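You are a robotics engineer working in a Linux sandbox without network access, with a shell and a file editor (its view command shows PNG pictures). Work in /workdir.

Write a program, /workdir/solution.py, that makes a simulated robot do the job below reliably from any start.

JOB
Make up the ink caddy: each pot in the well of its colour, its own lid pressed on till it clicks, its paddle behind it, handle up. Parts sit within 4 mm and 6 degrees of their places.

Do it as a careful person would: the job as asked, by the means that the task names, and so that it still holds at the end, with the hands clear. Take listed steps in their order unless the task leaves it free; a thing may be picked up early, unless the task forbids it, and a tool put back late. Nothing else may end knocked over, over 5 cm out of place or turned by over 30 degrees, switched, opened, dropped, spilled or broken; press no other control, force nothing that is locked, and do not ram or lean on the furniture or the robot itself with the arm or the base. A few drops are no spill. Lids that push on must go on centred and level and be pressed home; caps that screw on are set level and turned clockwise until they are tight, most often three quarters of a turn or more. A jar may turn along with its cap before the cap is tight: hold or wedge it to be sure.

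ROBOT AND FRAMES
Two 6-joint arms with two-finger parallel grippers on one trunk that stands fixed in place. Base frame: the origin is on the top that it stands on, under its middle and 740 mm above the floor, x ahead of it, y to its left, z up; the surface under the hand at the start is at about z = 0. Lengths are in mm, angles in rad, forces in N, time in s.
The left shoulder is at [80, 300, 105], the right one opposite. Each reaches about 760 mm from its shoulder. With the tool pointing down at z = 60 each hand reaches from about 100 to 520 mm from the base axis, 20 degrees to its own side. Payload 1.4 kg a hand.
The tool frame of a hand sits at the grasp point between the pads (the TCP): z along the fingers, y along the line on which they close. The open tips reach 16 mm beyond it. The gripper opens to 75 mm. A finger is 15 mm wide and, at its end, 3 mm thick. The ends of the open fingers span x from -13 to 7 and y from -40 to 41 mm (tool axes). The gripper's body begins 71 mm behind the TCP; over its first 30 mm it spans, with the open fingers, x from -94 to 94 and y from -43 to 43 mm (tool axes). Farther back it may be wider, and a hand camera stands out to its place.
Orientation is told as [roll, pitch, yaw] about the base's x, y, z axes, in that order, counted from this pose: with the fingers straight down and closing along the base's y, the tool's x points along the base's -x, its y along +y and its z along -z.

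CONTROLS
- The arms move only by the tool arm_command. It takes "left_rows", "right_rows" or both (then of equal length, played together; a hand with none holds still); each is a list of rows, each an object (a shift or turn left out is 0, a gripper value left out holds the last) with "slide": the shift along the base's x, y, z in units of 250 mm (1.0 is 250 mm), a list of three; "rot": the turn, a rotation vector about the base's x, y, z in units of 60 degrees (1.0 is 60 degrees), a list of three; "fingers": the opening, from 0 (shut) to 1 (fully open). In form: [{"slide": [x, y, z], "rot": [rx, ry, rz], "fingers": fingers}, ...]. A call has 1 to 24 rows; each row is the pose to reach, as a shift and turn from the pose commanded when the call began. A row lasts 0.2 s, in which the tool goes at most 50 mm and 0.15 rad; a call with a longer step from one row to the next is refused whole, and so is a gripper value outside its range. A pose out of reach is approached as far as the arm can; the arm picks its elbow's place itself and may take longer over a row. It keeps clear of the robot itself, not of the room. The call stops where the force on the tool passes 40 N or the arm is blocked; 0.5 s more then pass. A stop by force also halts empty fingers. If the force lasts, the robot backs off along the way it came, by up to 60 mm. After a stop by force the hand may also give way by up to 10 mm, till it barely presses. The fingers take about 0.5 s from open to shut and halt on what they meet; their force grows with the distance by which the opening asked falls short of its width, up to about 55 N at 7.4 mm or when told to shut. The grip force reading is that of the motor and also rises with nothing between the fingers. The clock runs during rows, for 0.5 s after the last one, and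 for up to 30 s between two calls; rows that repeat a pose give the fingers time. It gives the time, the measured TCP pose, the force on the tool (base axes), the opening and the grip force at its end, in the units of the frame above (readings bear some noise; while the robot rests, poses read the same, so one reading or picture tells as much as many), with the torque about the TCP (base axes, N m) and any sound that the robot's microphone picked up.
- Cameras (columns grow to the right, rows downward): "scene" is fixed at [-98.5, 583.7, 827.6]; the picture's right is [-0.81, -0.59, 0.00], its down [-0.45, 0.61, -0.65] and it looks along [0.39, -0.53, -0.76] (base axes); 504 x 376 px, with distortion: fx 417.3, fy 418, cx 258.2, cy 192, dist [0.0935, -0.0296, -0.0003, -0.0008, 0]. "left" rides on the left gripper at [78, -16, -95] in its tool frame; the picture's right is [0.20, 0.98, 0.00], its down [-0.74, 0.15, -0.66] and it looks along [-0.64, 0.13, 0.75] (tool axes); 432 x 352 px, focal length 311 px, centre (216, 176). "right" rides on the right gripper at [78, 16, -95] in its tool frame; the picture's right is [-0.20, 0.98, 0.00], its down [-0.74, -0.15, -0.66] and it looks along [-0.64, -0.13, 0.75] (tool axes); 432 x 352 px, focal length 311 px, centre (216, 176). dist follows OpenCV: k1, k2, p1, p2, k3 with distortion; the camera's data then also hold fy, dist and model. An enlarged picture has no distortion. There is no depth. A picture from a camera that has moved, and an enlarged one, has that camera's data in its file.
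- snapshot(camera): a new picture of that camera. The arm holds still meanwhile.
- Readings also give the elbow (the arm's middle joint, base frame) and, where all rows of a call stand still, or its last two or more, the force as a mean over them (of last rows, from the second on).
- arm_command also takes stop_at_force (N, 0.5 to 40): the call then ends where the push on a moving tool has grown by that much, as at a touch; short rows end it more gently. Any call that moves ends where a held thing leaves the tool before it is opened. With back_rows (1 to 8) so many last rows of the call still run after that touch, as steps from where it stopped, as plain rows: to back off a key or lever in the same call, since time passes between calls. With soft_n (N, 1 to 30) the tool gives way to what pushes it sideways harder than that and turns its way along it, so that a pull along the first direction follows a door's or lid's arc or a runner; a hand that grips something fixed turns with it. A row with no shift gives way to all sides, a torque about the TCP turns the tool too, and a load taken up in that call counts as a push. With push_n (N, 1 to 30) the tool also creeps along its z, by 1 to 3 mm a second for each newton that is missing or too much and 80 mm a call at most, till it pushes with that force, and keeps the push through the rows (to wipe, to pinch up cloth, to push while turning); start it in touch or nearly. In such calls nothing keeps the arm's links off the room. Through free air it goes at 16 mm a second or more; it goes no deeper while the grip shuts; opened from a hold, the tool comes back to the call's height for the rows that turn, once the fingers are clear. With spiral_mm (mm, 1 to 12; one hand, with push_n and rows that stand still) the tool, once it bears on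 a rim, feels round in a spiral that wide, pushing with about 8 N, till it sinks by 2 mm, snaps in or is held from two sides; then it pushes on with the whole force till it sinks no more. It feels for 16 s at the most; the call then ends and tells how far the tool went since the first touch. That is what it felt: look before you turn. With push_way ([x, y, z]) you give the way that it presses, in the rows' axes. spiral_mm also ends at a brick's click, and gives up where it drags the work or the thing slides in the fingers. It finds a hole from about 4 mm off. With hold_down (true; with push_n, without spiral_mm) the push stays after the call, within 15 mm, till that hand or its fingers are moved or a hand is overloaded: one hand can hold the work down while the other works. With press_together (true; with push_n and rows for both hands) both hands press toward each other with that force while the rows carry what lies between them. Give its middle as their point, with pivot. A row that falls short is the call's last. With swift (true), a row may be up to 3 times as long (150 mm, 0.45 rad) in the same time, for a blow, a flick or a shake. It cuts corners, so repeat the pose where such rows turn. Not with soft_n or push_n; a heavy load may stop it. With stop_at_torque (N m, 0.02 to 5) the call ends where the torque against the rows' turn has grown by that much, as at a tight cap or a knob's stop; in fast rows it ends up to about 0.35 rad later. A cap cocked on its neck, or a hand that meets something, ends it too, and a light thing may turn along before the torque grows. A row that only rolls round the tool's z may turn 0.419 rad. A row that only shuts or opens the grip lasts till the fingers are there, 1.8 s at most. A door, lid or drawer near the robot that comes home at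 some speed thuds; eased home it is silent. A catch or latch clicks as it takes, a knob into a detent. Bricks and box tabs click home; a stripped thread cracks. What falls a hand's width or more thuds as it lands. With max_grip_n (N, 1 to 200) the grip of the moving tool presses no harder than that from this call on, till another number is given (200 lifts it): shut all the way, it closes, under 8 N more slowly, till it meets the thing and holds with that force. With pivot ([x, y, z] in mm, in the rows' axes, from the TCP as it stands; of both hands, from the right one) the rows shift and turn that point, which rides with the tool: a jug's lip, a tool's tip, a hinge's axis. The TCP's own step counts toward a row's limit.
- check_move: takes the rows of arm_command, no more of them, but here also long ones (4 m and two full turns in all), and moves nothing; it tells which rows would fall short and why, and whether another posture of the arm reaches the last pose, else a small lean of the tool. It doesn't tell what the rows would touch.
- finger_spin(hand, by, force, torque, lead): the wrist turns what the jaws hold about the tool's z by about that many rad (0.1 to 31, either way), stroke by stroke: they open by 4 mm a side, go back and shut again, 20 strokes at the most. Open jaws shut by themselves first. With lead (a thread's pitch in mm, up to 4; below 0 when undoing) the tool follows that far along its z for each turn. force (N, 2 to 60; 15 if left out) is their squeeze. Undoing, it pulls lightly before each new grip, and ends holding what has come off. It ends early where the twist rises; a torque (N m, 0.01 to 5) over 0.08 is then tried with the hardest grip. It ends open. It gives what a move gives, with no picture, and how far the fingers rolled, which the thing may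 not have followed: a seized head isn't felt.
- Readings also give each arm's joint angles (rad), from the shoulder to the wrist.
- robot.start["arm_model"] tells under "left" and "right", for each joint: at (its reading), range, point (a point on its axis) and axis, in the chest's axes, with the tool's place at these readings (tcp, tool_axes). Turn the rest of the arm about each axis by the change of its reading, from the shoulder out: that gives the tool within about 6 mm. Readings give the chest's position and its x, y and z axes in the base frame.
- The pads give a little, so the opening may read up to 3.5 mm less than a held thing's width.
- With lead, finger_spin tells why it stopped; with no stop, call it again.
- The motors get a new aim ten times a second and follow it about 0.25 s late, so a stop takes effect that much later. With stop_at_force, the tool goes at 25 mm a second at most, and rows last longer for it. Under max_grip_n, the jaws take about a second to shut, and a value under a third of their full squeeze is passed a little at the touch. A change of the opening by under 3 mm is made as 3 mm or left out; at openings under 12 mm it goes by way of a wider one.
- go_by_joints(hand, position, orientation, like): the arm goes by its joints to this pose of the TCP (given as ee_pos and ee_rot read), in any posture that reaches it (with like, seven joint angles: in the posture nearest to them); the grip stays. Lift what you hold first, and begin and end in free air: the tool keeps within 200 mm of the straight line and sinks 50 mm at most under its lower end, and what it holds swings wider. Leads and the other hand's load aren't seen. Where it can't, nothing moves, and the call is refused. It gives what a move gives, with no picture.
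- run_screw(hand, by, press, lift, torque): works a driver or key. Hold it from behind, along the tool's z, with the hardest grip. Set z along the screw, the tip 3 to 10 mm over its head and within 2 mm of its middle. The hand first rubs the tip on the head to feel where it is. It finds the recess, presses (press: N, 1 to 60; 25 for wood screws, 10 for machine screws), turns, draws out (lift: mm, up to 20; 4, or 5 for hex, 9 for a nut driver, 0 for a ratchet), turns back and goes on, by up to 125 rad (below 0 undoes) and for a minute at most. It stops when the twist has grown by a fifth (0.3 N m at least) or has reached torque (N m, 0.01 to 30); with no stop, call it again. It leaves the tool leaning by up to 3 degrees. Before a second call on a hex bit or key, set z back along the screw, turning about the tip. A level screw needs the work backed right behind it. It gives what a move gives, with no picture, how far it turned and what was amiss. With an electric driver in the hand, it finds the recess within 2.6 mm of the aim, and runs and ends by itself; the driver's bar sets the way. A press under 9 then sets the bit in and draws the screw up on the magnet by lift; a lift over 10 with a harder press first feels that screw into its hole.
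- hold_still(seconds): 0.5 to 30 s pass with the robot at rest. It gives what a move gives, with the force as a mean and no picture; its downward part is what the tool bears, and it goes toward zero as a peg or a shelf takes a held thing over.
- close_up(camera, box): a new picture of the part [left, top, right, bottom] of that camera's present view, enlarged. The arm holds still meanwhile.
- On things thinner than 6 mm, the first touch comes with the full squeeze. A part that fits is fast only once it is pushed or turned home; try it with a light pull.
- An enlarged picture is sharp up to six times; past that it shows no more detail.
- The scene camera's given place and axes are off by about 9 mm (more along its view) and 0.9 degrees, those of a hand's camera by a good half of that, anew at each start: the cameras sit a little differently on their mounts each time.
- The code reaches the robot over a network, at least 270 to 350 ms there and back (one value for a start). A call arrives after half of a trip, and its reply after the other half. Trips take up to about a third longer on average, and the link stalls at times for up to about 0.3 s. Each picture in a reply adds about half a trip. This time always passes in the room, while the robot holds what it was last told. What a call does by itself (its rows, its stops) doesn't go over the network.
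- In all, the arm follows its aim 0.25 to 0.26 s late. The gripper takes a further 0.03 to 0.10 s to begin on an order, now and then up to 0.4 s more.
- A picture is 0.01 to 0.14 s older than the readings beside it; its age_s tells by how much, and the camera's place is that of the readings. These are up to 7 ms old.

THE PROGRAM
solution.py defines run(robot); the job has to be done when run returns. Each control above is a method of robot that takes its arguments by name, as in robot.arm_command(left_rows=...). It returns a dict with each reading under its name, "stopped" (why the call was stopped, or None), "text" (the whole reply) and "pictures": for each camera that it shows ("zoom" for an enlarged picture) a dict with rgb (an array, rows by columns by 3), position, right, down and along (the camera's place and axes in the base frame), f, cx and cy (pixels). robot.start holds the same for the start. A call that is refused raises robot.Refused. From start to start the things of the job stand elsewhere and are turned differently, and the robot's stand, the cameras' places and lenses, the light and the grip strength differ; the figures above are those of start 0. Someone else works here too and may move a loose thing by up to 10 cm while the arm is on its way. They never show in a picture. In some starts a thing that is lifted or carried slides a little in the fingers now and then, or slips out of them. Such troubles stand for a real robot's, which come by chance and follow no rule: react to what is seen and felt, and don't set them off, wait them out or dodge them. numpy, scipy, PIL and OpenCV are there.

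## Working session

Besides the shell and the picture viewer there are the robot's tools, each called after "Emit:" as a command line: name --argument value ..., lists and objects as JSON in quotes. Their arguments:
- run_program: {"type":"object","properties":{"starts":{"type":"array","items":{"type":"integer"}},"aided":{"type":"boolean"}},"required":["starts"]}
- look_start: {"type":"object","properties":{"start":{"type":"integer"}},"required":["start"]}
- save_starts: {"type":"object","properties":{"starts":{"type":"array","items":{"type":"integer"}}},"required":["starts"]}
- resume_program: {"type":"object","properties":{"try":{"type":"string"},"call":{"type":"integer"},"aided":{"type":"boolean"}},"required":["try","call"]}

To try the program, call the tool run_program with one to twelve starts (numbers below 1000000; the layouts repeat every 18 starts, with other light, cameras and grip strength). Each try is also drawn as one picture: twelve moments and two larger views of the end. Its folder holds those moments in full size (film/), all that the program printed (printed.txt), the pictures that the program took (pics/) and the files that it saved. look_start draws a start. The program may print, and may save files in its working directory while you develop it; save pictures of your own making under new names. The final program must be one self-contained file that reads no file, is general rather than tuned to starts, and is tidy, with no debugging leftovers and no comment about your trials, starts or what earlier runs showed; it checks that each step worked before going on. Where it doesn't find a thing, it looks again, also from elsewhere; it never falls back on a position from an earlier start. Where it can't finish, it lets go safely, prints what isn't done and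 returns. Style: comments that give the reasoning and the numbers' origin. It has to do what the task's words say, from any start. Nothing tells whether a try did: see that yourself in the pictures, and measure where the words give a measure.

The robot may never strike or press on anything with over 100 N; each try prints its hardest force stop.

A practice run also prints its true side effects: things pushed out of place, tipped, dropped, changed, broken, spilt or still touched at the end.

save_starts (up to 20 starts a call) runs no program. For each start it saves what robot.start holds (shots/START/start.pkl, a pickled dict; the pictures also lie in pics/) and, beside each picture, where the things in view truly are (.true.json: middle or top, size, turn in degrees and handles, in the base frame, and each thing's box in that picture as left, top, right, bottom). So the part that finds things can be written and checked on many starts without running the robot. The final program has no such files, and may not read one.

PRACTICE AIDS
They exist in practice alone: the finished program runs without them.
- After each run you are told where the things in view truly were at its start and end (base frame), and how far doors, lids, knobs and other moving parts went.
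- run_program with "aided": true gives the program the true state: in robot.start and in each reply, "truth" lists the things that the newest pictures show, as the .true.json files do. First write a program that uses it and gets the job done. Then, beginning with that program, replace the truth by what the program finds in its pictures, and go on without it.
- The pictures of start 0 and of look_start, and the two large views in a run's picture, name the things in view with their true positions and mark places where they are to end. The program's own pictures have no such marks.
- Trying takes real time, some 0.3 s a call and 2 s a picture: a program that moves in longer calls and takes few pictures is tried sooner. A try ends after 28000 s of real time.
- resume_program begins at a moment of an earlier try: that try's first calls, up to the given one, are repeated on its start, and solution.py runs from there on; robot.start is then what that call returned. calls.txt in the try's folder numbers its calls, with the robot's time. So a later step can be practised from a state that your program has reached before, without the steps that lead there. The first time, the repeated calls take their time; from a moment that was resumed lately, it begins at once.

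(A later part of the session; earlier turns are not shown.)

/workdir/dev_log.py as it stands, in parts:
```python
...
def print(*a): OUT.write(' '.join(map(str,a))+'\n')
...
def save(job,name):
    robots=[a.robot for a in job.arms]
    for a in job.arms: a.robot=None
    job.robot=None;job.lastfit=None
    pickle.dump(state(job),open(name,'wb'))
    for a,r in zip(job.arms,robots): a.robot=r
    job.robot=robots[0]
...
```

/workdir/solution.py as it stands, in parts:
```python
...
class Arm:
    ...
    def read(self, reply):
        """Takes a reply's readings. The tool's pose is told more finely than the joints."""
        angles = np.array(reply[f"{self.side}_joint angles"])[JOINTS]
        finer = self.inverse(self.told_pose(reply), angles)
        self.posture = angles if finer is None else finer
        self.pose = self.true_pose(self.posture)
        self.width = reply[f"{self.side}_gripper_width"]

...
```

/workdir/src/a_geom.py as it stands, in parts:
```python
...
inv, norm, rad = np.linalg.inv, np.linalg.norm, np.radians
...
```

Emit:
run_program --starts '[200,213,226,239,252,265,278,291,304,317]'

```text
start 200: the program ran to its end; ended at 1261 s after 597 calls; force stops 0; side effects: none; picture: runs/042_start200/film.png
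truly, at the start (base frame, mm): ink caddy middle [309.0, -51.0, 25.0], turned -99.0 degrees; blue ink pot middle [366.0, 298.0, 35.0], turned -89.0 degrees; blue ink paddle middle [361.0, -416.0, 59.0], turned -90.0 degrees; yellow ink pot middle [245.0, 342.0, 35.0], turned -89.0 degrees; yellow ink paddle middle [361.0, -278.0, 59.0], turned -90.0 degrees; red ink pot middle [358.0, 385.0, 35.0], turned 88.0 degrees; red ink paddle middle [361.0, -370.0, 59.0], turned -90.0 degrees; white ink pot middle [352.0, 223.0, 35.0], turned -89.0 degrees; white ink paddle middle [361.0, -462.0, 59.0], turned -90.0 degrees; black ink pot middle [247.0, 252.0, 35.0], turned -89.0 degrees; black ink paddle middle [361.0, -324.0, 59.0], turned -90.0 degrees; blue pot lid middle [280.0, -448.0, 16.0], turned -90.0 degrees; yellow pot lid middle [280.0, -292.0, 16.0], turned -90.0 degrees; red pot lid middle [200.0, -330.0, 16.0], turned -90.0 degrees; white pot lid middle [280.0, -370.0, 16.0], turned -90.0 degrees; black pot lid middle [200.0, -410.0, 16.0], turned -90.0 degrees
truly, at the end (base frame, mm): ink caddy middle [309.0, -51.0, 25.0], turned -99.0 degrees; blue ink pot middle [314.0, 78.0, 40.0], turned -171.0 degrees; blue ink paddle middle [376.0, 68.0, 64.0], turned -99.0 degrees; yellow ink pot middle [303.0, 15.0, 40.0], turned -154.0 degrees; yellow ink paddle middle [366.0, 5.0, 64.0], turned -99.0 degrees; red ink pot middle [294.0, -48.0, 40.0], turned -17.0 degrees; red ink paddle middle [355.0, -58.0, 64.0], turned -99.0 degrees; white ink pot middle [284.0, -112.0, 40.0], turned -157.0 degrees; white ink paddle middle [346.0, -121.0, 64.0], turned -98.0 degrees; black ink pot middle [273.0, -176.0, 40.0], turned 158.0 degrees; black ink paddle middle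 [335.0, -184.0, 64.0], turned -98.0 degrees; blue pot lid middle [314.0, 78.0, 62.0], turned 38.0 degrees; yellow pot lid middle [303.0, 15.0, 62.0], turned -111.0 degrees; red pot lid middle [294.0, -48.0, 62.0], turned 37.0 degrees; white pot lid middle [284.0, -112.0, 62.0], turned 56.0 degrees; black pot lid middle [273.0, -176.0, 62.0], turned 55.0 degrees
the caddy is made up

start 213: the program ran to its end; ended at 1403 s after 665 calls; force stops 0; side effects: none; picture: runs/042_start213/film.png
truly, at the start (base frame, mm): ink caddy middle [339.0, -48.0, 25.0], turned -95.0 degrees; blue ink pot middle [404.0, 309.0, 35.0], turned -84.0 degrees; blue ink paddle middle [411.0, -416.0, 59.0], turned -90.0 degrees; yellow ink pot middle [280.0, 341.0, 35.0], turned -84.0 degrees; yellow ink paddle middle [411.0, -278.0, 59.0], turned -90.0 degrees; red ink pot middle [381.0, 382.0, 35.0], turned -84.0 degrees; red ink paddle middle [411.0, -370.0, 59.0], turned -90.0 degrees; white ink pot middle [397.0, 233.0, 35.0], turned -84.0 degrees; white ink paddle middle [411.0, -462.0, 59.0], turned -90.0 degrees; black ink paddle middle [411.0, -324.0, 59.0], turned -90.0 degrees; blue pot lid middle [343.0, -456.0, 16.0], turned 80.0 degrees; yellow pot lid middle [330.0, -292.0, 16.0], turned -90.0 degrees; red pot lid middle [250.0, -330.0, 16.0], turned -90.0 degrees; white pot lid middle [330.0, -370.0, 16.0], turned -90.0 degrees; black pot lid middle [251.0, -424.0, 16.0], turned 3.0 degrees; pot board middle [329.0, 301.0, 5.0], turned -84.0 degrees
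truly, at the end (base frame, mm): ink caddy middle [339.0, -48.0, 25.0], turned -95.0 degrees; blue ink pot middle [334.0, 80.0, 40.0], turned -171.0 degrees; blue ink paddle middle [400.0, 75.0, 64.0], turned -95.0 degrees; yellow ink pot middle [330.0, 17.0, 40.0], turned -178.0 degrees; yellow ink paddle middle [392.0, 13.0, 64.0], turned -95.0 degrees; red ink pot middle [324.0, -48.0, 40.0], turned -179.0 degrees; red ink paddle middle [386.0, -51.0, 64.0], turned -95.0 degrees; white ink pot middle [319.0, -109.0, 40.0], turned -163.0 degrees; white ink paddle middle [383.0, -116.0, 64.0], turned -95.0 degrees; black ink pot middle [313.0, -175.0, 40.0], turned -174.0 degrees; black ink paddle middle [375.0, -178.0, 64.0], turned -95.0 degrees; blue pot lid middle [334.0, 80.0, 62.0], turned 123.0 degrees; yellow pot lid middle [330.0, 17.0, 62.0], turned -112.0 degrees; red pot lid middle [324.0, -48.0, 62.0], turned 22.0 degrees; white pot lid middle [319.0, -109.0, 62.0], turned 40.0 degrees; black pot lid middle [313.0, -175.0, 62.0], turned 91.0 degrees
the caddy is made up

start 226: the program ran to its end; ended at 1333 s after 625 calls; force stops 0; side effects: none; picture: runs/042_start226/film.png
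truly, at the start (base frame, mm): ink caddy middle [344.0, -41.0, 25.0], turned -97.0 degrees; blue ink pot middle [409.0, 295.0, 35.0], turned -99.0 degrees; blue ink paddle middle [396.0, -420.0, 59.0], turned -82.0 degrees; yellow ink pot middle [298.0, 359.0, 35.0], turned -99.0 degrees; yellow ink paddle middle [376.0, -283.0, 59.0], turned -82.0 degrees; red ink pot middle [392.0, 377.0, 35.0], turned -81.0 degrees; red ink paddle middle [389.0, -374.0, 59.0], turned -82.0 degrees; white ink pot middle [382.0, 224.0, 35.0], turned -99.0 degrees; white ink paddle middle [402.0, -465.0, 59.0], turned -82.0 degrees; black ink pot middle [283.0, 270.0, 35.0], turned -99.0 degrees; black ink paddle middle [383.0, -329.0, 59.0], turned -82.0 degrees; blue pot lid middle [333.0, -469.0, 16.0], turned -117.0 degrees; yellow pot lid middle [310.0, -290.0, 16.0], turned -117.0 degrees; red pot lid middle [228.0, -347.0, 16.0], turned 27.0 degrees; white pot lid middle [309.0, -386.0, 16.0], turned -82.0 degrees; black pot lid middle [235.0, -437.0, 16.0], turned -82.0 degrees
truly, at the end (base frame, mm): ink caddy middle [344.0, -41.0, 25.0], turned -97.0 degrees; blue ink pot middle [345.0, 87.0, 40.0], turned 176.0 degrees; blue ink paddle middle [410.0, 79.0, 64.0], turned -97.0 degrees; yellow ink pot middle [338.0, 25.0, 40.0], turned 163.0 degrees; yellow ink paddle middle [402.0, 17.0, 64.0], turned -97.0 degrees; red ink pot middle [328.0, -39.0, 40.0], turned -174.0 degrees; red ink paddle middle [391.0, -48.0, 64.0], turned -97.0 degrees; white ink pot middle [321.0, -102.0, 40.0], turned -178.0 degrees; white ink paddle middle [383.0, -111.0, 64.0], turned -97.0 degrees; black ink paddle middle [374.0, -175.0, 64.0], turned -97.0 degrees; blue pot lid middle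 [345.0, 87.0, 62.0], turned 37.0 degrees; yellow pot lid middle [338.0, 25.0, 62.0], turned -60.0 degrees; red pot lid middle [328.0, -39.0, 62.0], turned 56.0 degrees; white pot lid middle [321.0, -102.0, 62.0], turned 43.0 degrees; black pot lid middle [313.0, -166.0, 62.0], turned 13.0 degrees; lid board middle [304.0, -386.0, 19.0], turned -82.0 degrees
the caddy is made up

start 239: the program ran to its end; ended at 1361 s after 655 calls; force stops 0; side effects: none; picture: runs/042_start239/film.png
truly, at the start (base frame, mm): ink caddy middle [349.0, 4.0, 25.0], turned -87.0 degrees; blue ink pot middle [395.0, 319.0, 35.0], turned -93.0 degrees; blue ink paddle middle [402.0, -378.0, 59.0], turned -92.0 degrees; yellow ink pot middle [278.0, 371.0, 35.0], turned -93.0 degrees; yellow ink paddle middle [408.0, -240.0, 59.0], turned -92.0 degrees; red ink pot middle [384.0, 395.0, 35.0], turned -93.0 degrees; red ink paddle middle [404.0, -332.0, 59.0], turned -92.0 degrees; white ink pot middle [360.0, 225.0, 35.0], turned 160.0 degrees; white ink paddle middle [401.0, -424.0, 59.0], turned -92.0 degrees; black ink pot middle [289.0, 278.0, 35.0], turned 172.0 degrees; black ink paddle middle [406.0, -286.0, 59.0], turned -92.0 degrees; blue pot lid middle [320.0, -406.0, 16.0], turned -92.0 degrees; yellow pot lid middle [326.0, -250.0, 16.0], turned -92.0 degrees; red pot lid middle [245.0, -285.0, 16.0], turned -92.0 degrees; white pot lid middle [323.0, -328.0, 16.0], turned -92.0 degrees; black pot lid middle [241.0, -365.0, 16.0], turned -92.0 degrees
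truly, at the end (base frame, mm): ink caddy middle [349.0, 4.0, 25.0], turned -87.0 degrees; blue ink pot middle [325.0, 131.0, 40.0], turned -170.0 degrees; blue ink paddle middle [389.0, 135.0, 64.0], turned -87.0 degrees; yellow ink pot middle [331.0, 67.0, 40.0], turned 177.0 degrees; yellow ink paddle middle [396.0, 71.0, 64.0], turned -87.0 degrees; red ink pot middle [333.0, 2.0, 40.0], turned 172.0 degrees; white ink pot middle [338.0, -61.0, 40.0], turned 101.0 degrees; white ink paddle middle [400.0, -57.0, 64.0], turned -86.0 degrees; black ink pot middle [340.0, -125.0, 40.0], turned 79.0 degrees; black ink paddle middle [403.0, -120.0, 64.0], turned -87.0 degrees; blue pot lid middle [325.0, 131.0, 62.0], turned 78.0 degrees; yellow pot lid middle [331.0, 67.0, 62.0], turned -98.0 degrees; red pot lid middle [333.0, 2.0, 62.0], turned -78.0 degrees; white pot lid middle [338.0, -61.0, 62.0], turned 66.0 degrees; black pot lid middle [340.0, -125.0, 62.0], turned 43.0 degrees; pot board middle [320.0, 323.0, 5.0], turned -93.0 degrees
the caddy is made up

start 252: the program ran to its end; ended at 1414 s after 676 calls; force stops 0; side effects: none; picture: runs/042_start252/film.png
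truly, at the start (base frame, mm): ink caddy middle [354.0, -8.0, 25.0], turned -99.0 degrees; blue ink pot middle [398.0, 354.0, 35.0], turned -106.0 degrees; blue ink paddle middle [414.0, -365.0, 59.0], turned -90.0 degrees; yellow ink pot middle [295.0, 430.0, 35.0], turned -106.0 degrees; yellow ink paddle middle [411.0, -227.0, 59.0], turned -90.0 degrees; red ink pot middle [404.0, 430.0, 35.0], turned -106.0 degrees; red ink paddle middle [411.0, -320.0, 59.0], turned -90.0 degrees; white ink pot middle [363.0, 286.0, 35.0], turned -106.0 degrees; white ink paddle middle [414.0, -411.0, 59.0], turned -90.0 degrees; black ink pot middle [270.0, 344.0, 35.0], turned -106.0 degrees; black ink paddle middle [413.0, -274.0, 59.0], turned -90.0 degrees; blue pot lid middle [330.0, -398.0, 16.0], turned -90.0 degrees; yellow pot lid middle [330.0, -242.0, 16.0], turned -90.0 degrees; red pot lid middle [238.0, -287.0, 16.0], turned -63.0 degrees; white pot lid middle [330.0, -320.0, 16.0], turned -90.0 degrees; black pot lid middle [250.0, -360.0, 16.0], turned -90.0 degrees
truly, at the end (base frame, mm): ink caddy middle [354.0, -8.0, 25.0], turned -99.0 degrees; blue ink pot middle [359.0, 121.0, 40.0], turned 153.0 degrees; blue ink paddle middle [424.0, 110.0, 64.0], turned -99.0 degrees; yellow ink pot middle [350.0, 57.0, 40.0], turned 133.0 degrees; yellow ink paddle middle [411.0, 48.0, 64.0], turned -100.0 degrees; red ink pot middle [340.0, -5.0, 40.0], turned 144.0 degrees; red ink paddle middle [400.0, -14.0, 64.0], turned -99.0 degrees; white ink pot middle [328.0, -69.0, 40.0], turned 172.0 degrees; white ink paddle middle [393.0, -79.0, 64.0], turned -99.0 degrees; black ink pot middle [318.0, -132.0, 40.0], turned 149.0 degrees; black ink paddle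 middle [383.0, -143.0, 64.0], turned -99.0 degrees; blue pot lid middle [359.0, 121.0, 62.0], turned 48.0 degrees; yellow pot lid middle [350.0, 57.0, 62.0], turned -110.0 degrees; red pot lid middle [340.0, -5.0, 62.0], turned 40.0 degrees; white pot lid middle [328.0, -69.0, 62.0], turned 47.0 degrees; black pot lid middle [318.0, -132.0, 62.0], turned 14.0 degrees
the black paddle has met the rim of its place
the caddy is made up

start 265: the program ran to its end; ended at 1581 s after 731 calls; force stops 0; side effects: none; picture: runs/042_start265/film.png
truly, at the start (base frame, mm): ink caddy middle [387.0, 11.0, 25.0], turned -96.0 degrees; blue ink pot middle [411.0, 370.0, 35.0], turned -94.0 degrees; blue ink paddle middle [392.0, -397.0, 59.0], turned -90.0 degrees; yellow ink pot middle [295.0, 423.0, 35.0], turned -94.0 degrees; yellow ink paddle middle [391.0, -259.0, 59.0], turned -90.0 degrees; red ink pot middle [402.0, 446.0, 35.0], turned -94.0 degrees; red ink paddle middle [392.0, -351.0, 59.0], turned -90.0 degrees; white ink pot middle [391.0, 296.0, 35.0], turned -94.0 degrees; white ink paddle middle [392.0, -443.0, 59.0], turned -90.0 degrees; black ink pot middle [288.0, 334.0, 35.0], turned -94.0 degrees; black ink paddle middle [391.0, -306.0, 59.0], turned -90.0 degrees; blue pot lid middle [310.0, -429.0, 16.0], turned -90.0 degrees; yellow pot lid middle [310.0, -273.0, 16.0], turned -90.0 degrees; red pot lid middle [230.0, -311.0, 16.0], turned -90.0 degrees; white pot lid middle [310.0, -351.0, 16.0], turned -90.0 degrees; black pot lid middle [230.0, -391.0, 16.0], turned -90.0 degrees
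truly, at the end (base frame, mm): ink caddy middle [387.0, 11.0, 25.0], turned -96.0 degrees; blue ink pot middle [383.0, 141.0, 40.0], turned 167.0 degrees; blue ink paddle middle [447.0, 134.0, 64.0], turned -96.0 degrees; yellow ink pot middle [379.0, 77.0, 40.0], turned 151.0 degrees; yellow ink paddle middle [444.0, 69.0, 64.0], turned -96.0 degrees; red ink pot middle [372.0, 11.0, 40.0], turned 158.0 degrees; red ink paddle middle [434.0, 7.0, 64.0], turned -95.0 degrees; white ink pot middle [367.0, -51.0, 40.0], turned -164.0 degrees; white ink paddle middle [427.0, -57.0, 64.0], turned -96.0 degrees; black ink pot middle [359.0, -115.0, 40.0], turned 165.0 degrees; black ink paddle middle [422.0, -120.0, 64.0], turned -95.0 degrees; blue pot lid middle [383.0, 141.0, 62.0], turned 59.0 degrees; yellow pot lid middle [379.0, 77.0, 62.0], turned -96.0 degrees; red pot lid middle [372.0, 11.0, 62.0], turned 22.0 degrees; white pot lid middle [367.0, -51.0, 62.0], turned 53.0 degrees; black pot lid middle [359.0, -115.0, 62.0], turned 43.0 degrees
the white pot isn't seen where it was
the caddy is made up

start 278: the program ran to its end; ended at 1547 s after 737 calls; force stops 0; side effects: none; picture: runs/042_start278/film.png
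truly, at the start (base frame, mm): ink caddy middle [328.0, 3.0, 25.0], turned -85.0 degrees; blue ink pot middle [384.0, 331.0, 35.0], turned -171.0 degrees; blue ink paddle middle [382.0, -402.0, 59.0], turned -91.0 degrees; yellow ink pot middle [282.0, 359.0, 35.0], turned -88.0 degrees; yellow ink paddle middle [384.0, -264.0, 59.0], turned -91.0 degrees; red ink pot middle [386.0, 393.0, 35.0], turned -88.0 degrees; red ink paddle middle [383.0, -356.0, 59.0], turned -91.0 degrees; white ink pot middle [391.0, 243.0, 35.0], turned -88.0 degrees; white ink paddle middle [381.0, -448.0, 59.0], turned -91.0 degrees; black ink pot middle [285.0, 269.0, 35.0], turned -88.0 degrees; black ink paddle middle [384.0, -310.0, 59.0], turned -91.0 degrees; blue pot lid middle [300.0, -433.0, 16.0], turned -91.0 degrees; yellow pot lid middle [304.0, -277.0, 16.0], turned -91.0 degrees; red pot lid middle [209.0, -316.0, 16.0], turned -118.0 degrees; white pot lid middle [302.0, -355.0, 16.0], turned -91.0 degrees; black pot lid middle [221.0, -393.0, 16.0], turned -91.0 degrees
truly, at the end (base frame, mm): ink caddy middle [328.0, 3.0, 25.0], turned -85.0 degrees; blue ink pot middle [303.0, 130.0, 40.0], turned 111.0 degrees; blue ink paddle middle [364.0, 133.0, 64.0], turned -85.0 degrees; yellow ink pot middle [307.0, 65.0, 40.0], turned -174.0 degrees; yellow ink paddle middle [371.0, 71.0, 64.0], turned -85.0 degrees; red ink pot middle [313.0, 2.0, 40.0], turned 158.0 degrees; red ink paddle middle [375.0, 8.0, 64.0], turned -85.0 degrees; white ink pot middle [319.0, -61.0, 40.0], turned -152.0 degrees; white ink paddle middle [382.0, -56.0, 64.0], turned -84.0 degrees; black ink pot middle [326.0, -127.0, 40.0], turned -174.0 degrees; black ink paddle middle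 [387.0, -119.0, 64.0], turned -85.0 degrees; blue pot lid middle [303.0, 130.0, 62.0], turned 103.0 degrees; yellow pot lid middle [307.0, 65.0, 62.0], turned -109.0 degrees; red pot lid middle [313.0, 2.0, 62.0], turned 9.0 degrees; white pot lid middle [319.0, -61.0, 62.0], turned 64.0 degrees; black pot lid middle [326.0, -127.0, 62.0], turned 42.0 degrees
the blue lid isn't seen where it was
the caddy is made up

start 291: the program ran to its end; ended at 1658 s after 793 calls; force stops 0; side effects: none; picture: runs/042_start291/film.png
truly, at the start (base frame, mm): ink caddy middle [369.0, 6.0, 25.0], turned -92.0 degrees; blue ink pot middle [405.0, 357.0, 35.0], turned -90.0 degrees; blue ink paddle middle [392.0, -366.0, 59.0], turned -95.0 degrees; yellow ink pot middle [285.0, 403.0, 35.0], turned -90.0 degrees; yellow ink paddle middle [405.0, -229.0, 59.0], turned -95.0 degrees; red ink pot middle [391.0, 432.0, 35.0], turned -90.0 degrees; red ink paddle middle [396.0, -320.0, 59.0], turned -95.0 degrees; white ink pot middle [389.0, 282.0, 35.0], turned -90.0 degrees; white ink paddle middle [391.0, -412.0, 59.0], turned -95.0 degrees; black ink pot middle [285.0, 313.0, 35.0], turned -90.0 degrees; black ink paddle middle [402.0, -273.0, 59.0], turned -94.0 degrees; blue pot lid middle [308.0, -390.0, 16.0], turned -95.0 degrees; yellow pot lid middle [323.0, -235.0, 16.0], turned -95.0 degrees; red pot lid middle [239.0, -266.0, 16.0], turned -95.0 degrees; white pot lid middle [315.0, -313.0, 16.0], turned -95.0 degrees; black pot lid middle [232.0, -345.0, 16.0], turned -95.0 degrees
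truly, at the end (base frame, mm): ink caddy middle [369.0, 6.0, 25.0], turned -92.0 degrees; blue ink pot middle [360.0, 136.0, 40.0], turned -177.0 degrees; blue ink paddle middle [421.0, 132.0, 64.0], turned -92.0 degrees; yellow ink pot middle [356.0, 70.0, 40.0], turned 168.0 degrees; yellow ink paddle middle [421.0, 67.0, 64.0], turned -92.0 degrees; red ink pot middle [356.0, 8.0, 40.0], turned 163.0 degrees; red ink paddle middle [420.0, 5.0, 64.0], turned -92.0 degrees; white ink pot middle [351.0, -58.0, 40.0], turned -169.0 degrees; white ink paddle middle [417.0, -60.0, 64.0], turned -92.0 degrees; black ink paddle middle [415.0, -123.0, 64.0], turned -92.0 degrees; blue pot lid middle [360.0, 136.0, 62.0], turned 53.0 degrees; yellow pot lid middle [356.0, 70.0, 62.0], turned -64.0 degrees; red pot lid middle [356.0, 8.0, 62.0], turned 1.0 degrees; white pot lid middle [351.0, -58.0, 62.0], turned 57.0 degrees; black pot lid middle [349.0, -122.0, 62.0], turned 22.0 degrees; pot board middle [330.0, 357.0, 5.0], turned -90.0 degrees
the yellow lid isn't seen where it was
the right hand was held up on its way to [ 357. -260.   28.]
the blue paddle has met the rim of its place
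the yellow paddle doesn't go into its place
the black paddle has met the rim of its place
the caddy is made up

start 304: the program ran to its end; ended at 1439 s after 662 calls; force stops 0; side effects: none; picture: runs/042_start304/film.png
truly, at the start (base frame, mm): ink caddy middle [375.0, -10.0, 25.0], turned -95.0 degrees; blue ink pot middle [430.0, 364.0, 35.0], turned 34.0 degrees; blue ink paddle middle [401.0, -364.0, 59.0], turned -86.0 degrees; yellow ink pot middle [292.0, 404.0, 35.0], turned -91.0 degrees; yellow ink paddle middle [391.0, -226.0, 59.0], turned -86.0 degrees; red ink pot middle [397.0, 453.0, 35.0], turned -10.0 degrees; red ink paddle middle [398.0, -318.0, 59.0], turned -86.0 degrees; white ink pot middle [396.0, 283.0, 35.0], turned -91.0 degrees; white ink paddle middle [404.0, -410.0, 59.0], turned -86.0 degrees; black ink pot middle [279.0, 317.0, 35.0], turned -159.0 degrees; black ink paddle middle [394.0, -271.0, 59.0], turned -87.0 degrees; blue pot lid middle [322.0, -402.0, 16.0], turned -86.0 degrees; yellow pot lid middle [311.0, -246.0, 16.0], turned -86.0 degrees; red pot lid middle [236.0, -270.0, 16.0], turned -56.0 degrees; white pot lid middle [317.0, -324.0, 16.0], turned -86.0 degrees; black pot lid middle [240.0, -370.0, 16.0], turned -86.0 degrees
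truly, at the end (base frame, mm): ink caddy middle [375.0, -10.0, 25.0], turned -95.0 degrees; blue ink pot middle [371.0, 120.0, 40.0], turned -56.0 degrees; blue ink paddle middle [435.0, 114.0, 64.0], turned -96.0 degrees; yellow ink pot middle [365.0, 56.0, 40.0], turned 156.0 degrees; yellow ink paddle middle [428.0, 50.0, 64.0], turned -95.0 degrees; red ink pot middle [359.0, -7.0, 40.0], turned -121.0 degrees; red ink paddle middle [422.0, -13.0, 64.0], turned -95.0 degrees; white ink pot middle [355.0, -72.0, 40.0], turned -160.0 degrees; white ink paddle middle [416.0, -78.0, 64.0], turned -95.0 degrees; black ink pot middle [348.0, -137.0, 40.0], turned 73.0 degrees; black ink paddle middle [411.0, -141.0, 64.0], turned -94.0 degrees; blue pot lid middle [371.0, 120.0, 62.0], turned 62.0 degrees; yellow pot lid middle [365.0, 56.0, 62.0], turned -108.0 degrees; red pot lid middle [359.0, -7.0, 62.0], turned 39.0 degrees; white pot lid middle [355.0, -72.0, 62.0], turned 49.0 degrees; black pot lid middle [348.0, -137.0, 62.0], turned 26.0 degrees
the black pot isn't seen where it was
the black pot isn't seen where it was
the black pot isn't seen where it was
the caddy is made up

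start 317: the program ran to its end; ended at 1632 s after 765 calls; force stops 0; side effects: none; picture: runs/042_start317/film.png
truly, at the start (base frame, mm): ink caddy middle [335.0, 105.0, 25.0], turned -88.0 degrees; blue ink pot middle [404.0, 454.0, 35.0], turned -81.0 degrees; blue ink paddle middle [394.0, -289.0, 59.0], turned -91.0 degrees; yellow ink pot middle [279.0, 479.0, 35.0], turned -81.0 degrees; yellow ink paddle middle [395.0, -151.0, 59.0], turned -91.0 degrees; red ink pot middle [389.0, 522.0, 35.0], turned -7.0 degrees; red ink paddle middle [394.0, -243.0, 59.0], turned -91.0 degrees; white ink pot middle [402.0, 378.0, 35.0], turned -81.0 degrees; white ink paddle middle [393.0, -335.0, 59.0], turned -91.0 degrees; black ink pot middle [293.0, 390.0, 35.0], turned -81.0 degrees; black ink paddle middle [395.0, -197.0, 59.0], turned -91.0 degrees; blue pot lid middle [312.0, -320.0, 16.0], turned -91.0 degrees; yellow pot lid middle [314.0, -164.0, 16.0], turned -91.0 degrees; red pot lid middle [233.0, -201.0, 16.0], turned -91.0 degrees; white pot lid middle [313.0, -242.0, 16.0], turned -91.0 degrees; black pot lid middle [232.0, -281.0, 16.0], turned -91.0 degrees
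truly, at the end (base frame, mm): ink caddy middle [335.0, 105.0, 25.0], turned -88.0 degrees; blue ink pot middle [317.0, 233.0, 40.0], turned -179.0 degrees; blue ink paddle middle [382.0, 235.0, 64.0], turned -88.0 degrees; yellow ink pot middle [318.0, 168.0, 40.0], turned 167.0 degrees; yellow ink paddle middle [380.0, 170.0, 64.0], turned -88.0 degrees; red ink pot middle [319.0, 105.0, 40.0], turned -115.0 degrees; red ink paddle middle [382.0, 105.0, 64.0], turned -88.0 degrees; white ink pot middle [323.0, 41.0, 40.0], turned -167.0 degrees; white ink paddle middle [383.0, 43.0, 64.0], turned -88.0 degrees; black ink pot middle [324.0, -24.0, 40.0], turned -151.0 degrees; black ink paddle middle [385.0, -21.0, 64.0], turned -88.0 degrees; blue pot lid middle [317.0, 233.0, 62.0], turned 67.0 degrees; yellow pot lid middle [318.0, 168.0, 62.0], turned -95.0 degrees; red pot lid middle [319.0, 105.0, 62.0], turned -13.0 degrees; white pot lid middle [323.0, 41.0, 62.0], turned -111.0 degrees; black pot lid middle [324.0, -24.0, 62.0], turned 20.0 degrees
the red lid isn't seen where it was
the caddy is made up
```

```bash
cd /workdir && cat > meas.py <<'E'
import numpy as np
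# start: caddy(x,y,yaw); lids (over their pots) blue..black; paddles (x,y,yaw)
D={200:((309,-51,-99),[(314,78),(303,15),(294,-48),(284,-112),(273,-176)],[(376,68,-99),(366,5,-99),(355,-58,-99),(346,-121,-98),(335,-184,-98)]),
213:((339,-48,-95),[(334,80),(330,17),(324,-48),(319,-109),(313,-175)],[(400,75,-95),(392,13,-95),(386,-51,-95),(383,-116,-95),(375,-178,-95)]),
226:((344,-41,-97),[(345,87),(338,25),(328,-39),(321,-102),(313,-166)],[(410,79,-97),(402,17,-97),(391,-48,-97),(383,-111,-97),(374,-175,-97)]),
239:((349,4,-87),[(325,131),(331,67),(333,2),(338,-61),(340,-125)],[(389,135,-87),(396,71,-87),None,(400,-57,-86),(403,-120,-87)]),
252:((354,-8,-99),[(359,121),(350,57),(340,-5),(328,-69),(318,-132)],[(424,110,-99),(411,48,-100),(400,-14,-99),(393,-79,-99),(383,-143,-99)]),
265:((387,11,-96),[(383,141),(379,77),(372,11),(367,-51),(359,-115)],[(447,134,-96),(444,69,-96),(434,7,-95),(427,-57,-96),(422,-120,-95)]),
278:((328,3,-85),[(303,130),(307,65),(313,2),(319,-61),(326,-127)],[(364,133,-85),(371,71,-85),(375,8,-85),(382,-56,-84),(387,-119,-85)]),
291:((369,6,-92),[(360,136),(356,70),(356,8),(351,-58),(349,-122)],[(421,132,-92),(421,67,-92),(420,5,-92),(417,-60,-92),(415,-123,-92)]),
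304:((375,-10,-95),[(371,120),(365,56),(359,-7),(355,-72),(348,-137)],[(435,114,-96),(428,50,-95),(422,-13,-95),(416,-78,-95),(411,-141,-94)]),
317:((335,105,-88),[(317,233),(318,168),(319,105),(323,41),(324,-24)],[(382,235,-88),(380,170,-88),(382,105,-88),(383,43,-88),(385,-21,-88)])}
for s,((x,y,a),L,P) in D.items():
    c,n=np.cos(np.radians(a)),np.sin(np.radians(a));at=lambda i,v:np.array([x+c*64*(i-2)-n*v,y+n*64*(i-2)+c*v])
    print(s,'pots/lids %.1f'%max(np.linalg.norm(p-at(i,-15)) for i,p in enumerate(L)),'paddles %.1f'%max(np.linalg.norm(p[:2]-at(i,49)) for i,p in enumerate(P) if p),'turn',max(abs(p[2]-a) for p in P if p))
E
python3 meas.py; for s in 239 291 304; do ls runs/042_start$s/pics | grep -v json | wc -l; ls runs/042_start$s/pics | grep -v json | tail -2; done; grep -c snapshot runs/042_start304/calls.txt
```

```text
200 pots/lids 1.5 paddles 2.6 turn 1
213 pots/lids 1.5 paddles 2.4 turn 0
226 pots/lids 1.3 paddles 3.2 turn 0
239 pots/lids 2.3 paddles 2.3 turn 1
252 pots/lids 1.2 paddles 2.9 turn 1
265 pots/lids 2.7 paddles 2.3 turn 1
278 pots/lids 2.1 paddles 2.4 turn 1
291 pots/lids 2.5 paddles 2.2 turn 0
304 pots/lids 2.0 paddles 2.2 turn 1
317 pots/lids 1.6 paddles 3.4 turn 0
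174
713_right.png
715_right.png
225
852_right.png
854_right.png
188
719_right.png
721_right.png
162
```

```bash
cd /workdir && python3 - <<'E'
import glob,os
from PIL import Image,ImageDraw
def pics(s): return [p for p in sorted(glob.glob(f'runs/042_start{s}/pics/*.png'))]
def mont(fs,cols,sc,out):
    w,h=int(432*sc),int(352*sc);o=Image.new('RGB',(w*cols,h*-(-len(fs)//cols)))
    for i,f in enumerate(fs):
        im=Image.open(f).convert('RGB').resize((w,h));ImageDraw.Draw(im).text((3,3),f[14:17]+' '+os.path.basename(f)[:-4],fill=(255,255,0));o.paste(im,(w*(i%cols),h*(i//cols)))
    o.save(out)
mont(pics(239)[-3:]+pics(226)[-3:-1]+pics(291)[-3:],4,0.7,'pics/m.png')
P=pics(304);print([os.path.basename(p)[:5] for p in P[20:48]])
mont(P[26:42],4,0.62,'pics/m2.png')
E
```

```text
['050_r', '054_l', '057_l', '059_l', '062_l', '066_r', '068_r', '071_r', '073_r', '075_r', '078_r', '081_r', '085_l', '087_l', '097_l', '103_l', '110_l', '114_r', '116_r', '119_r', '126_l', '128_l', '132_l', '135_l', '137_l', '143_r', '146_r', '153_r']
```

View /workdir/pics/m.png

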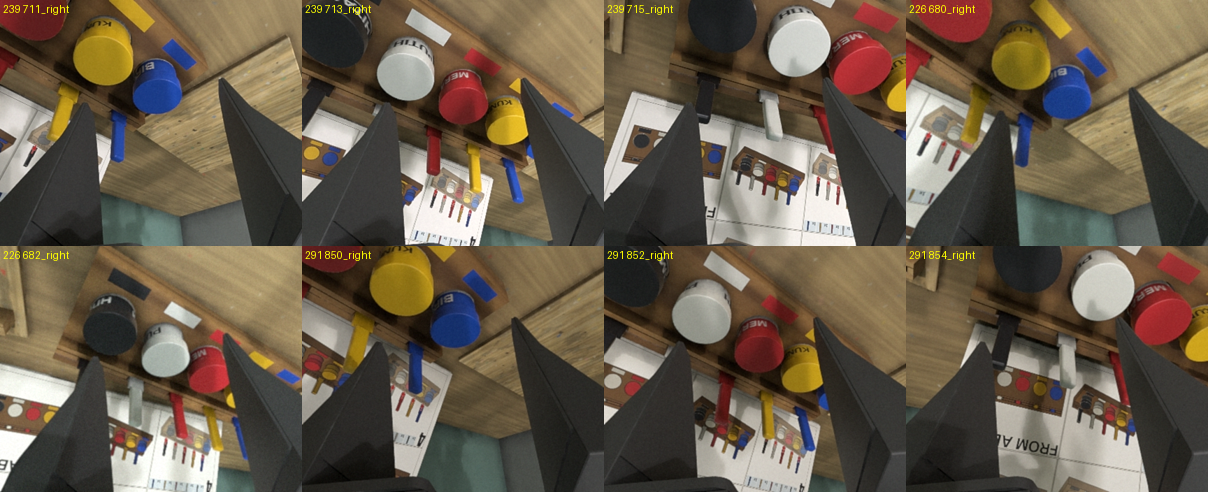

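View /workdir/pics/m2.png

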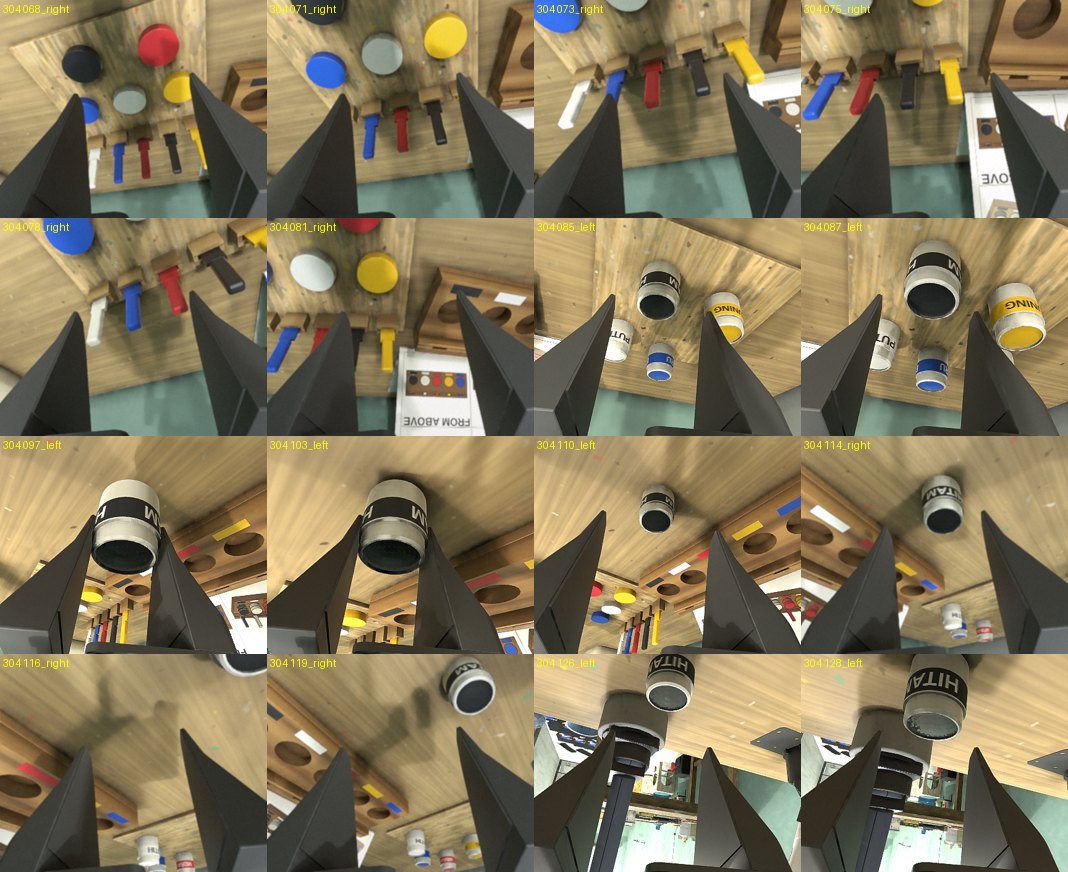

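```bash
cd /workdir && python3 - <<'E'
import glob,os
from PIL import Image,ImageDraw
def pics(s): return [p for p in sorted(glob.glob(f'runs/042_start{s}/pics/*.png'))]
def mont(fs,cols,sc,out):
    w,h=int(432*sc),int(352*sc);o=Image.new('RGB',(w*cols,h*-(-len(fs)//cols)))
    for i,f in enumerate(fs):
        im=Image.open(f).convert('RGB').resize((w,h));ImageDraw.Draw(im).text((3,3),os.path.basename(f)[:-4],fill=(255,255,0));o.paste(im,(w*(i%cols),h*(i//cols)))
    o.save(out)
P=pics(291);n=lambda p:int(os.path.basename(p)[:3])
Z=[p for p in P if 'zoom' in p];print([n(p) for p in Z])
mont(Z[8:32],8,0.36,'pics/m.png')
mont([p for p in P if 280<=n(p)<=350][:18],6,0.42,'pics/m2.png')
E
```

```text
[495, 503, 508, 515, 521, 529, 552, 556, 559, 581, 589, 596, 603, 611, 632, 637, 645, 649, 656, 660, 668, 671, 676, 684, 688, 696, 700, 704, 708, 716, 720, 728, 752, 757, 763, 784, 789, 796, 799, 820, 825, 832, 837, 841]
```

View /workdir/pics/m.png

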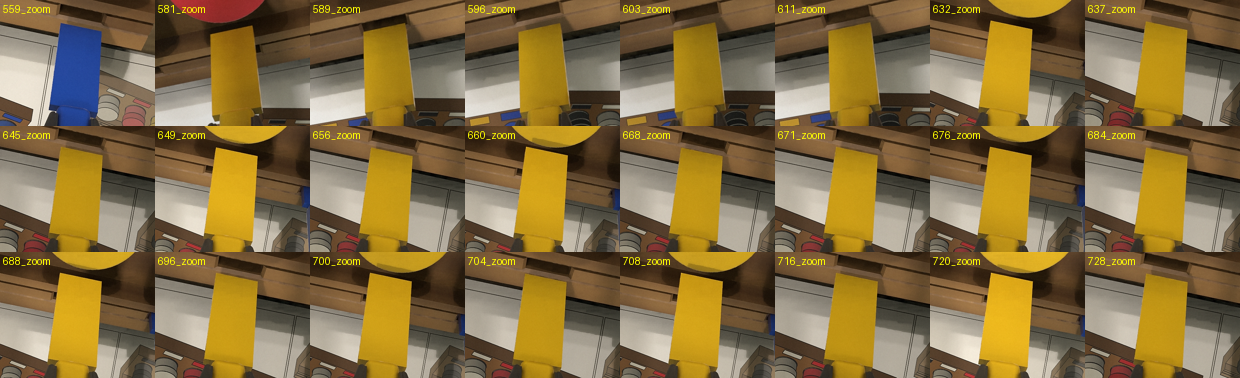

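View /workdir/pics/m2.png

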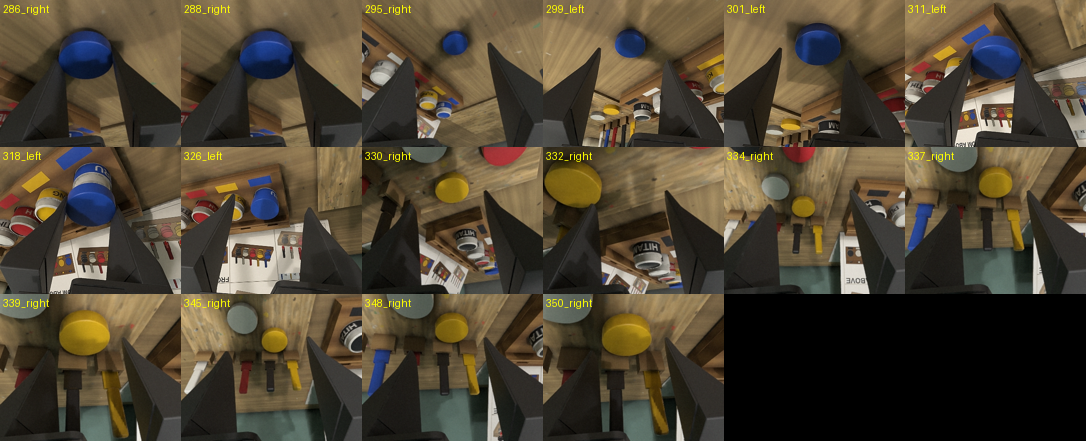

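```bash
cd /workdir && cmp solution.py final_042.py && echo identical && wc -l solution.py && python3 -c "import ast,sys; ast.parse(open('solution.py').read()); print('parses')" && grep -nE "open\(|pickle|np\.load|imread|imwrite|\.save\(|truth|TODO|DEBUG" solution.py | head -20; ls -d */ | head -40
```

```text
identical
1796 solution.py
parses
1301:        # Each arm's readings are shifted by up to 20 mm, and the truth is taken to lie midway. A
__pycache__/
ov/
pics/
runs/
shots/
src/
src_026/
src_028/
src_029/
src_032/
src_035/
src_038/
src_041/
start0/
```

```bash
cd /workdir && sed -n 1,45p solution.py; for f in $(find . -path '*042*' -name printed.txt | sort); do echo "== $f"; tail -n 14 $f | cut -c1-200; done
```

```text
"""Makes up the ink caddy: five pots into their wells, their lids on, their paddles behind them.

The parts fit to within a millimetre, but the arms' readings are off by several degrees. So:

1. Each arm first calibrates itself and its camera on a few views of the caddy.
2. Things are found by their colours, and measured by fitting their known edges to a picture.
3. A load and its place are measured in one and the same picture of the hand's camera, so that what
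   is left of the arm's errors cancels. The load goes in only once the two are lined up.
4. After each go a look tells where the part really is, and the next step is planned from that. This
   also deals with parts that were moved by someone else, have slipped or have toppled.

Where one arm can't go the whole way, it leaves the part on the table or in a free slot for the other.
Lengths are in mm and angles in rad, in the robot's base frame unless another is named.
"""

import collections
import copy
import itertools

import cv2
import numpy as np
from scipy.ndimage import gaussian_filter1d, maximum_filter
from scipy.optimize import least_squares
from scipy.spatial.transform import Rotation

inv, norm, rad = np.linalg.inv, np.linalg.norm, np.radians
UP = np.array([0.0, 0.0, 1.0])


class Trouble(Exception):
    """A step has not worked."""


class Slip(Trouble):
    """A load has left the fingers."""


# ---------------------------------------------------------------- poses (4 x 4 matrices, mm)

def frame(place=(0, 0, 0), turn=(0, 0, 0)):
    """The pose at a place, turned by a rotation vector."""
    pose = np.eye(4)
    pose[:3, :3] = cv2.Rodrigues(np.array(turn, float))[0]
    pose[:3, 3] = place
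    return pose
== ./runs/042_start200/printed.txt
the caddy is made up
== ./runs/042_start213/printed.txt
the caddy is made up
== ./runs/042_start226/printed.txt
the caddy is made up
== ./runs/042_start239/printed.txt
the caddy is made up
== ./runs/042_start252/printed.txt
the black paddle has met the rim of its place
the caddy is made up
== ./runs/042_start265/printed.txt
the white pot isn't seen where it was
the caddy is made up
== ./runs/042_start278/printed.txt
the blue lid isn't seen where it was
the caddy is made up
== ./runs/042_start291/printed.txt
the yellow lid isn't seen where it was
the right hand was held up on its way to [ 357. -260.   28.]
the blue paddle has met the rim of its place
the yellow paddle doesn't go into its place
the black paddle has met the rim of its place
the caddy is made up
== ./runs/042_start304/printed.txt
the black pot isn't seen where it was
the black pot isn't seen where it was
the black pot isn't seen where it was
the caddy is made up
== ./runs/042_start317/printed.txt
the red lid isn't seen where it was
the caddy is made up
```

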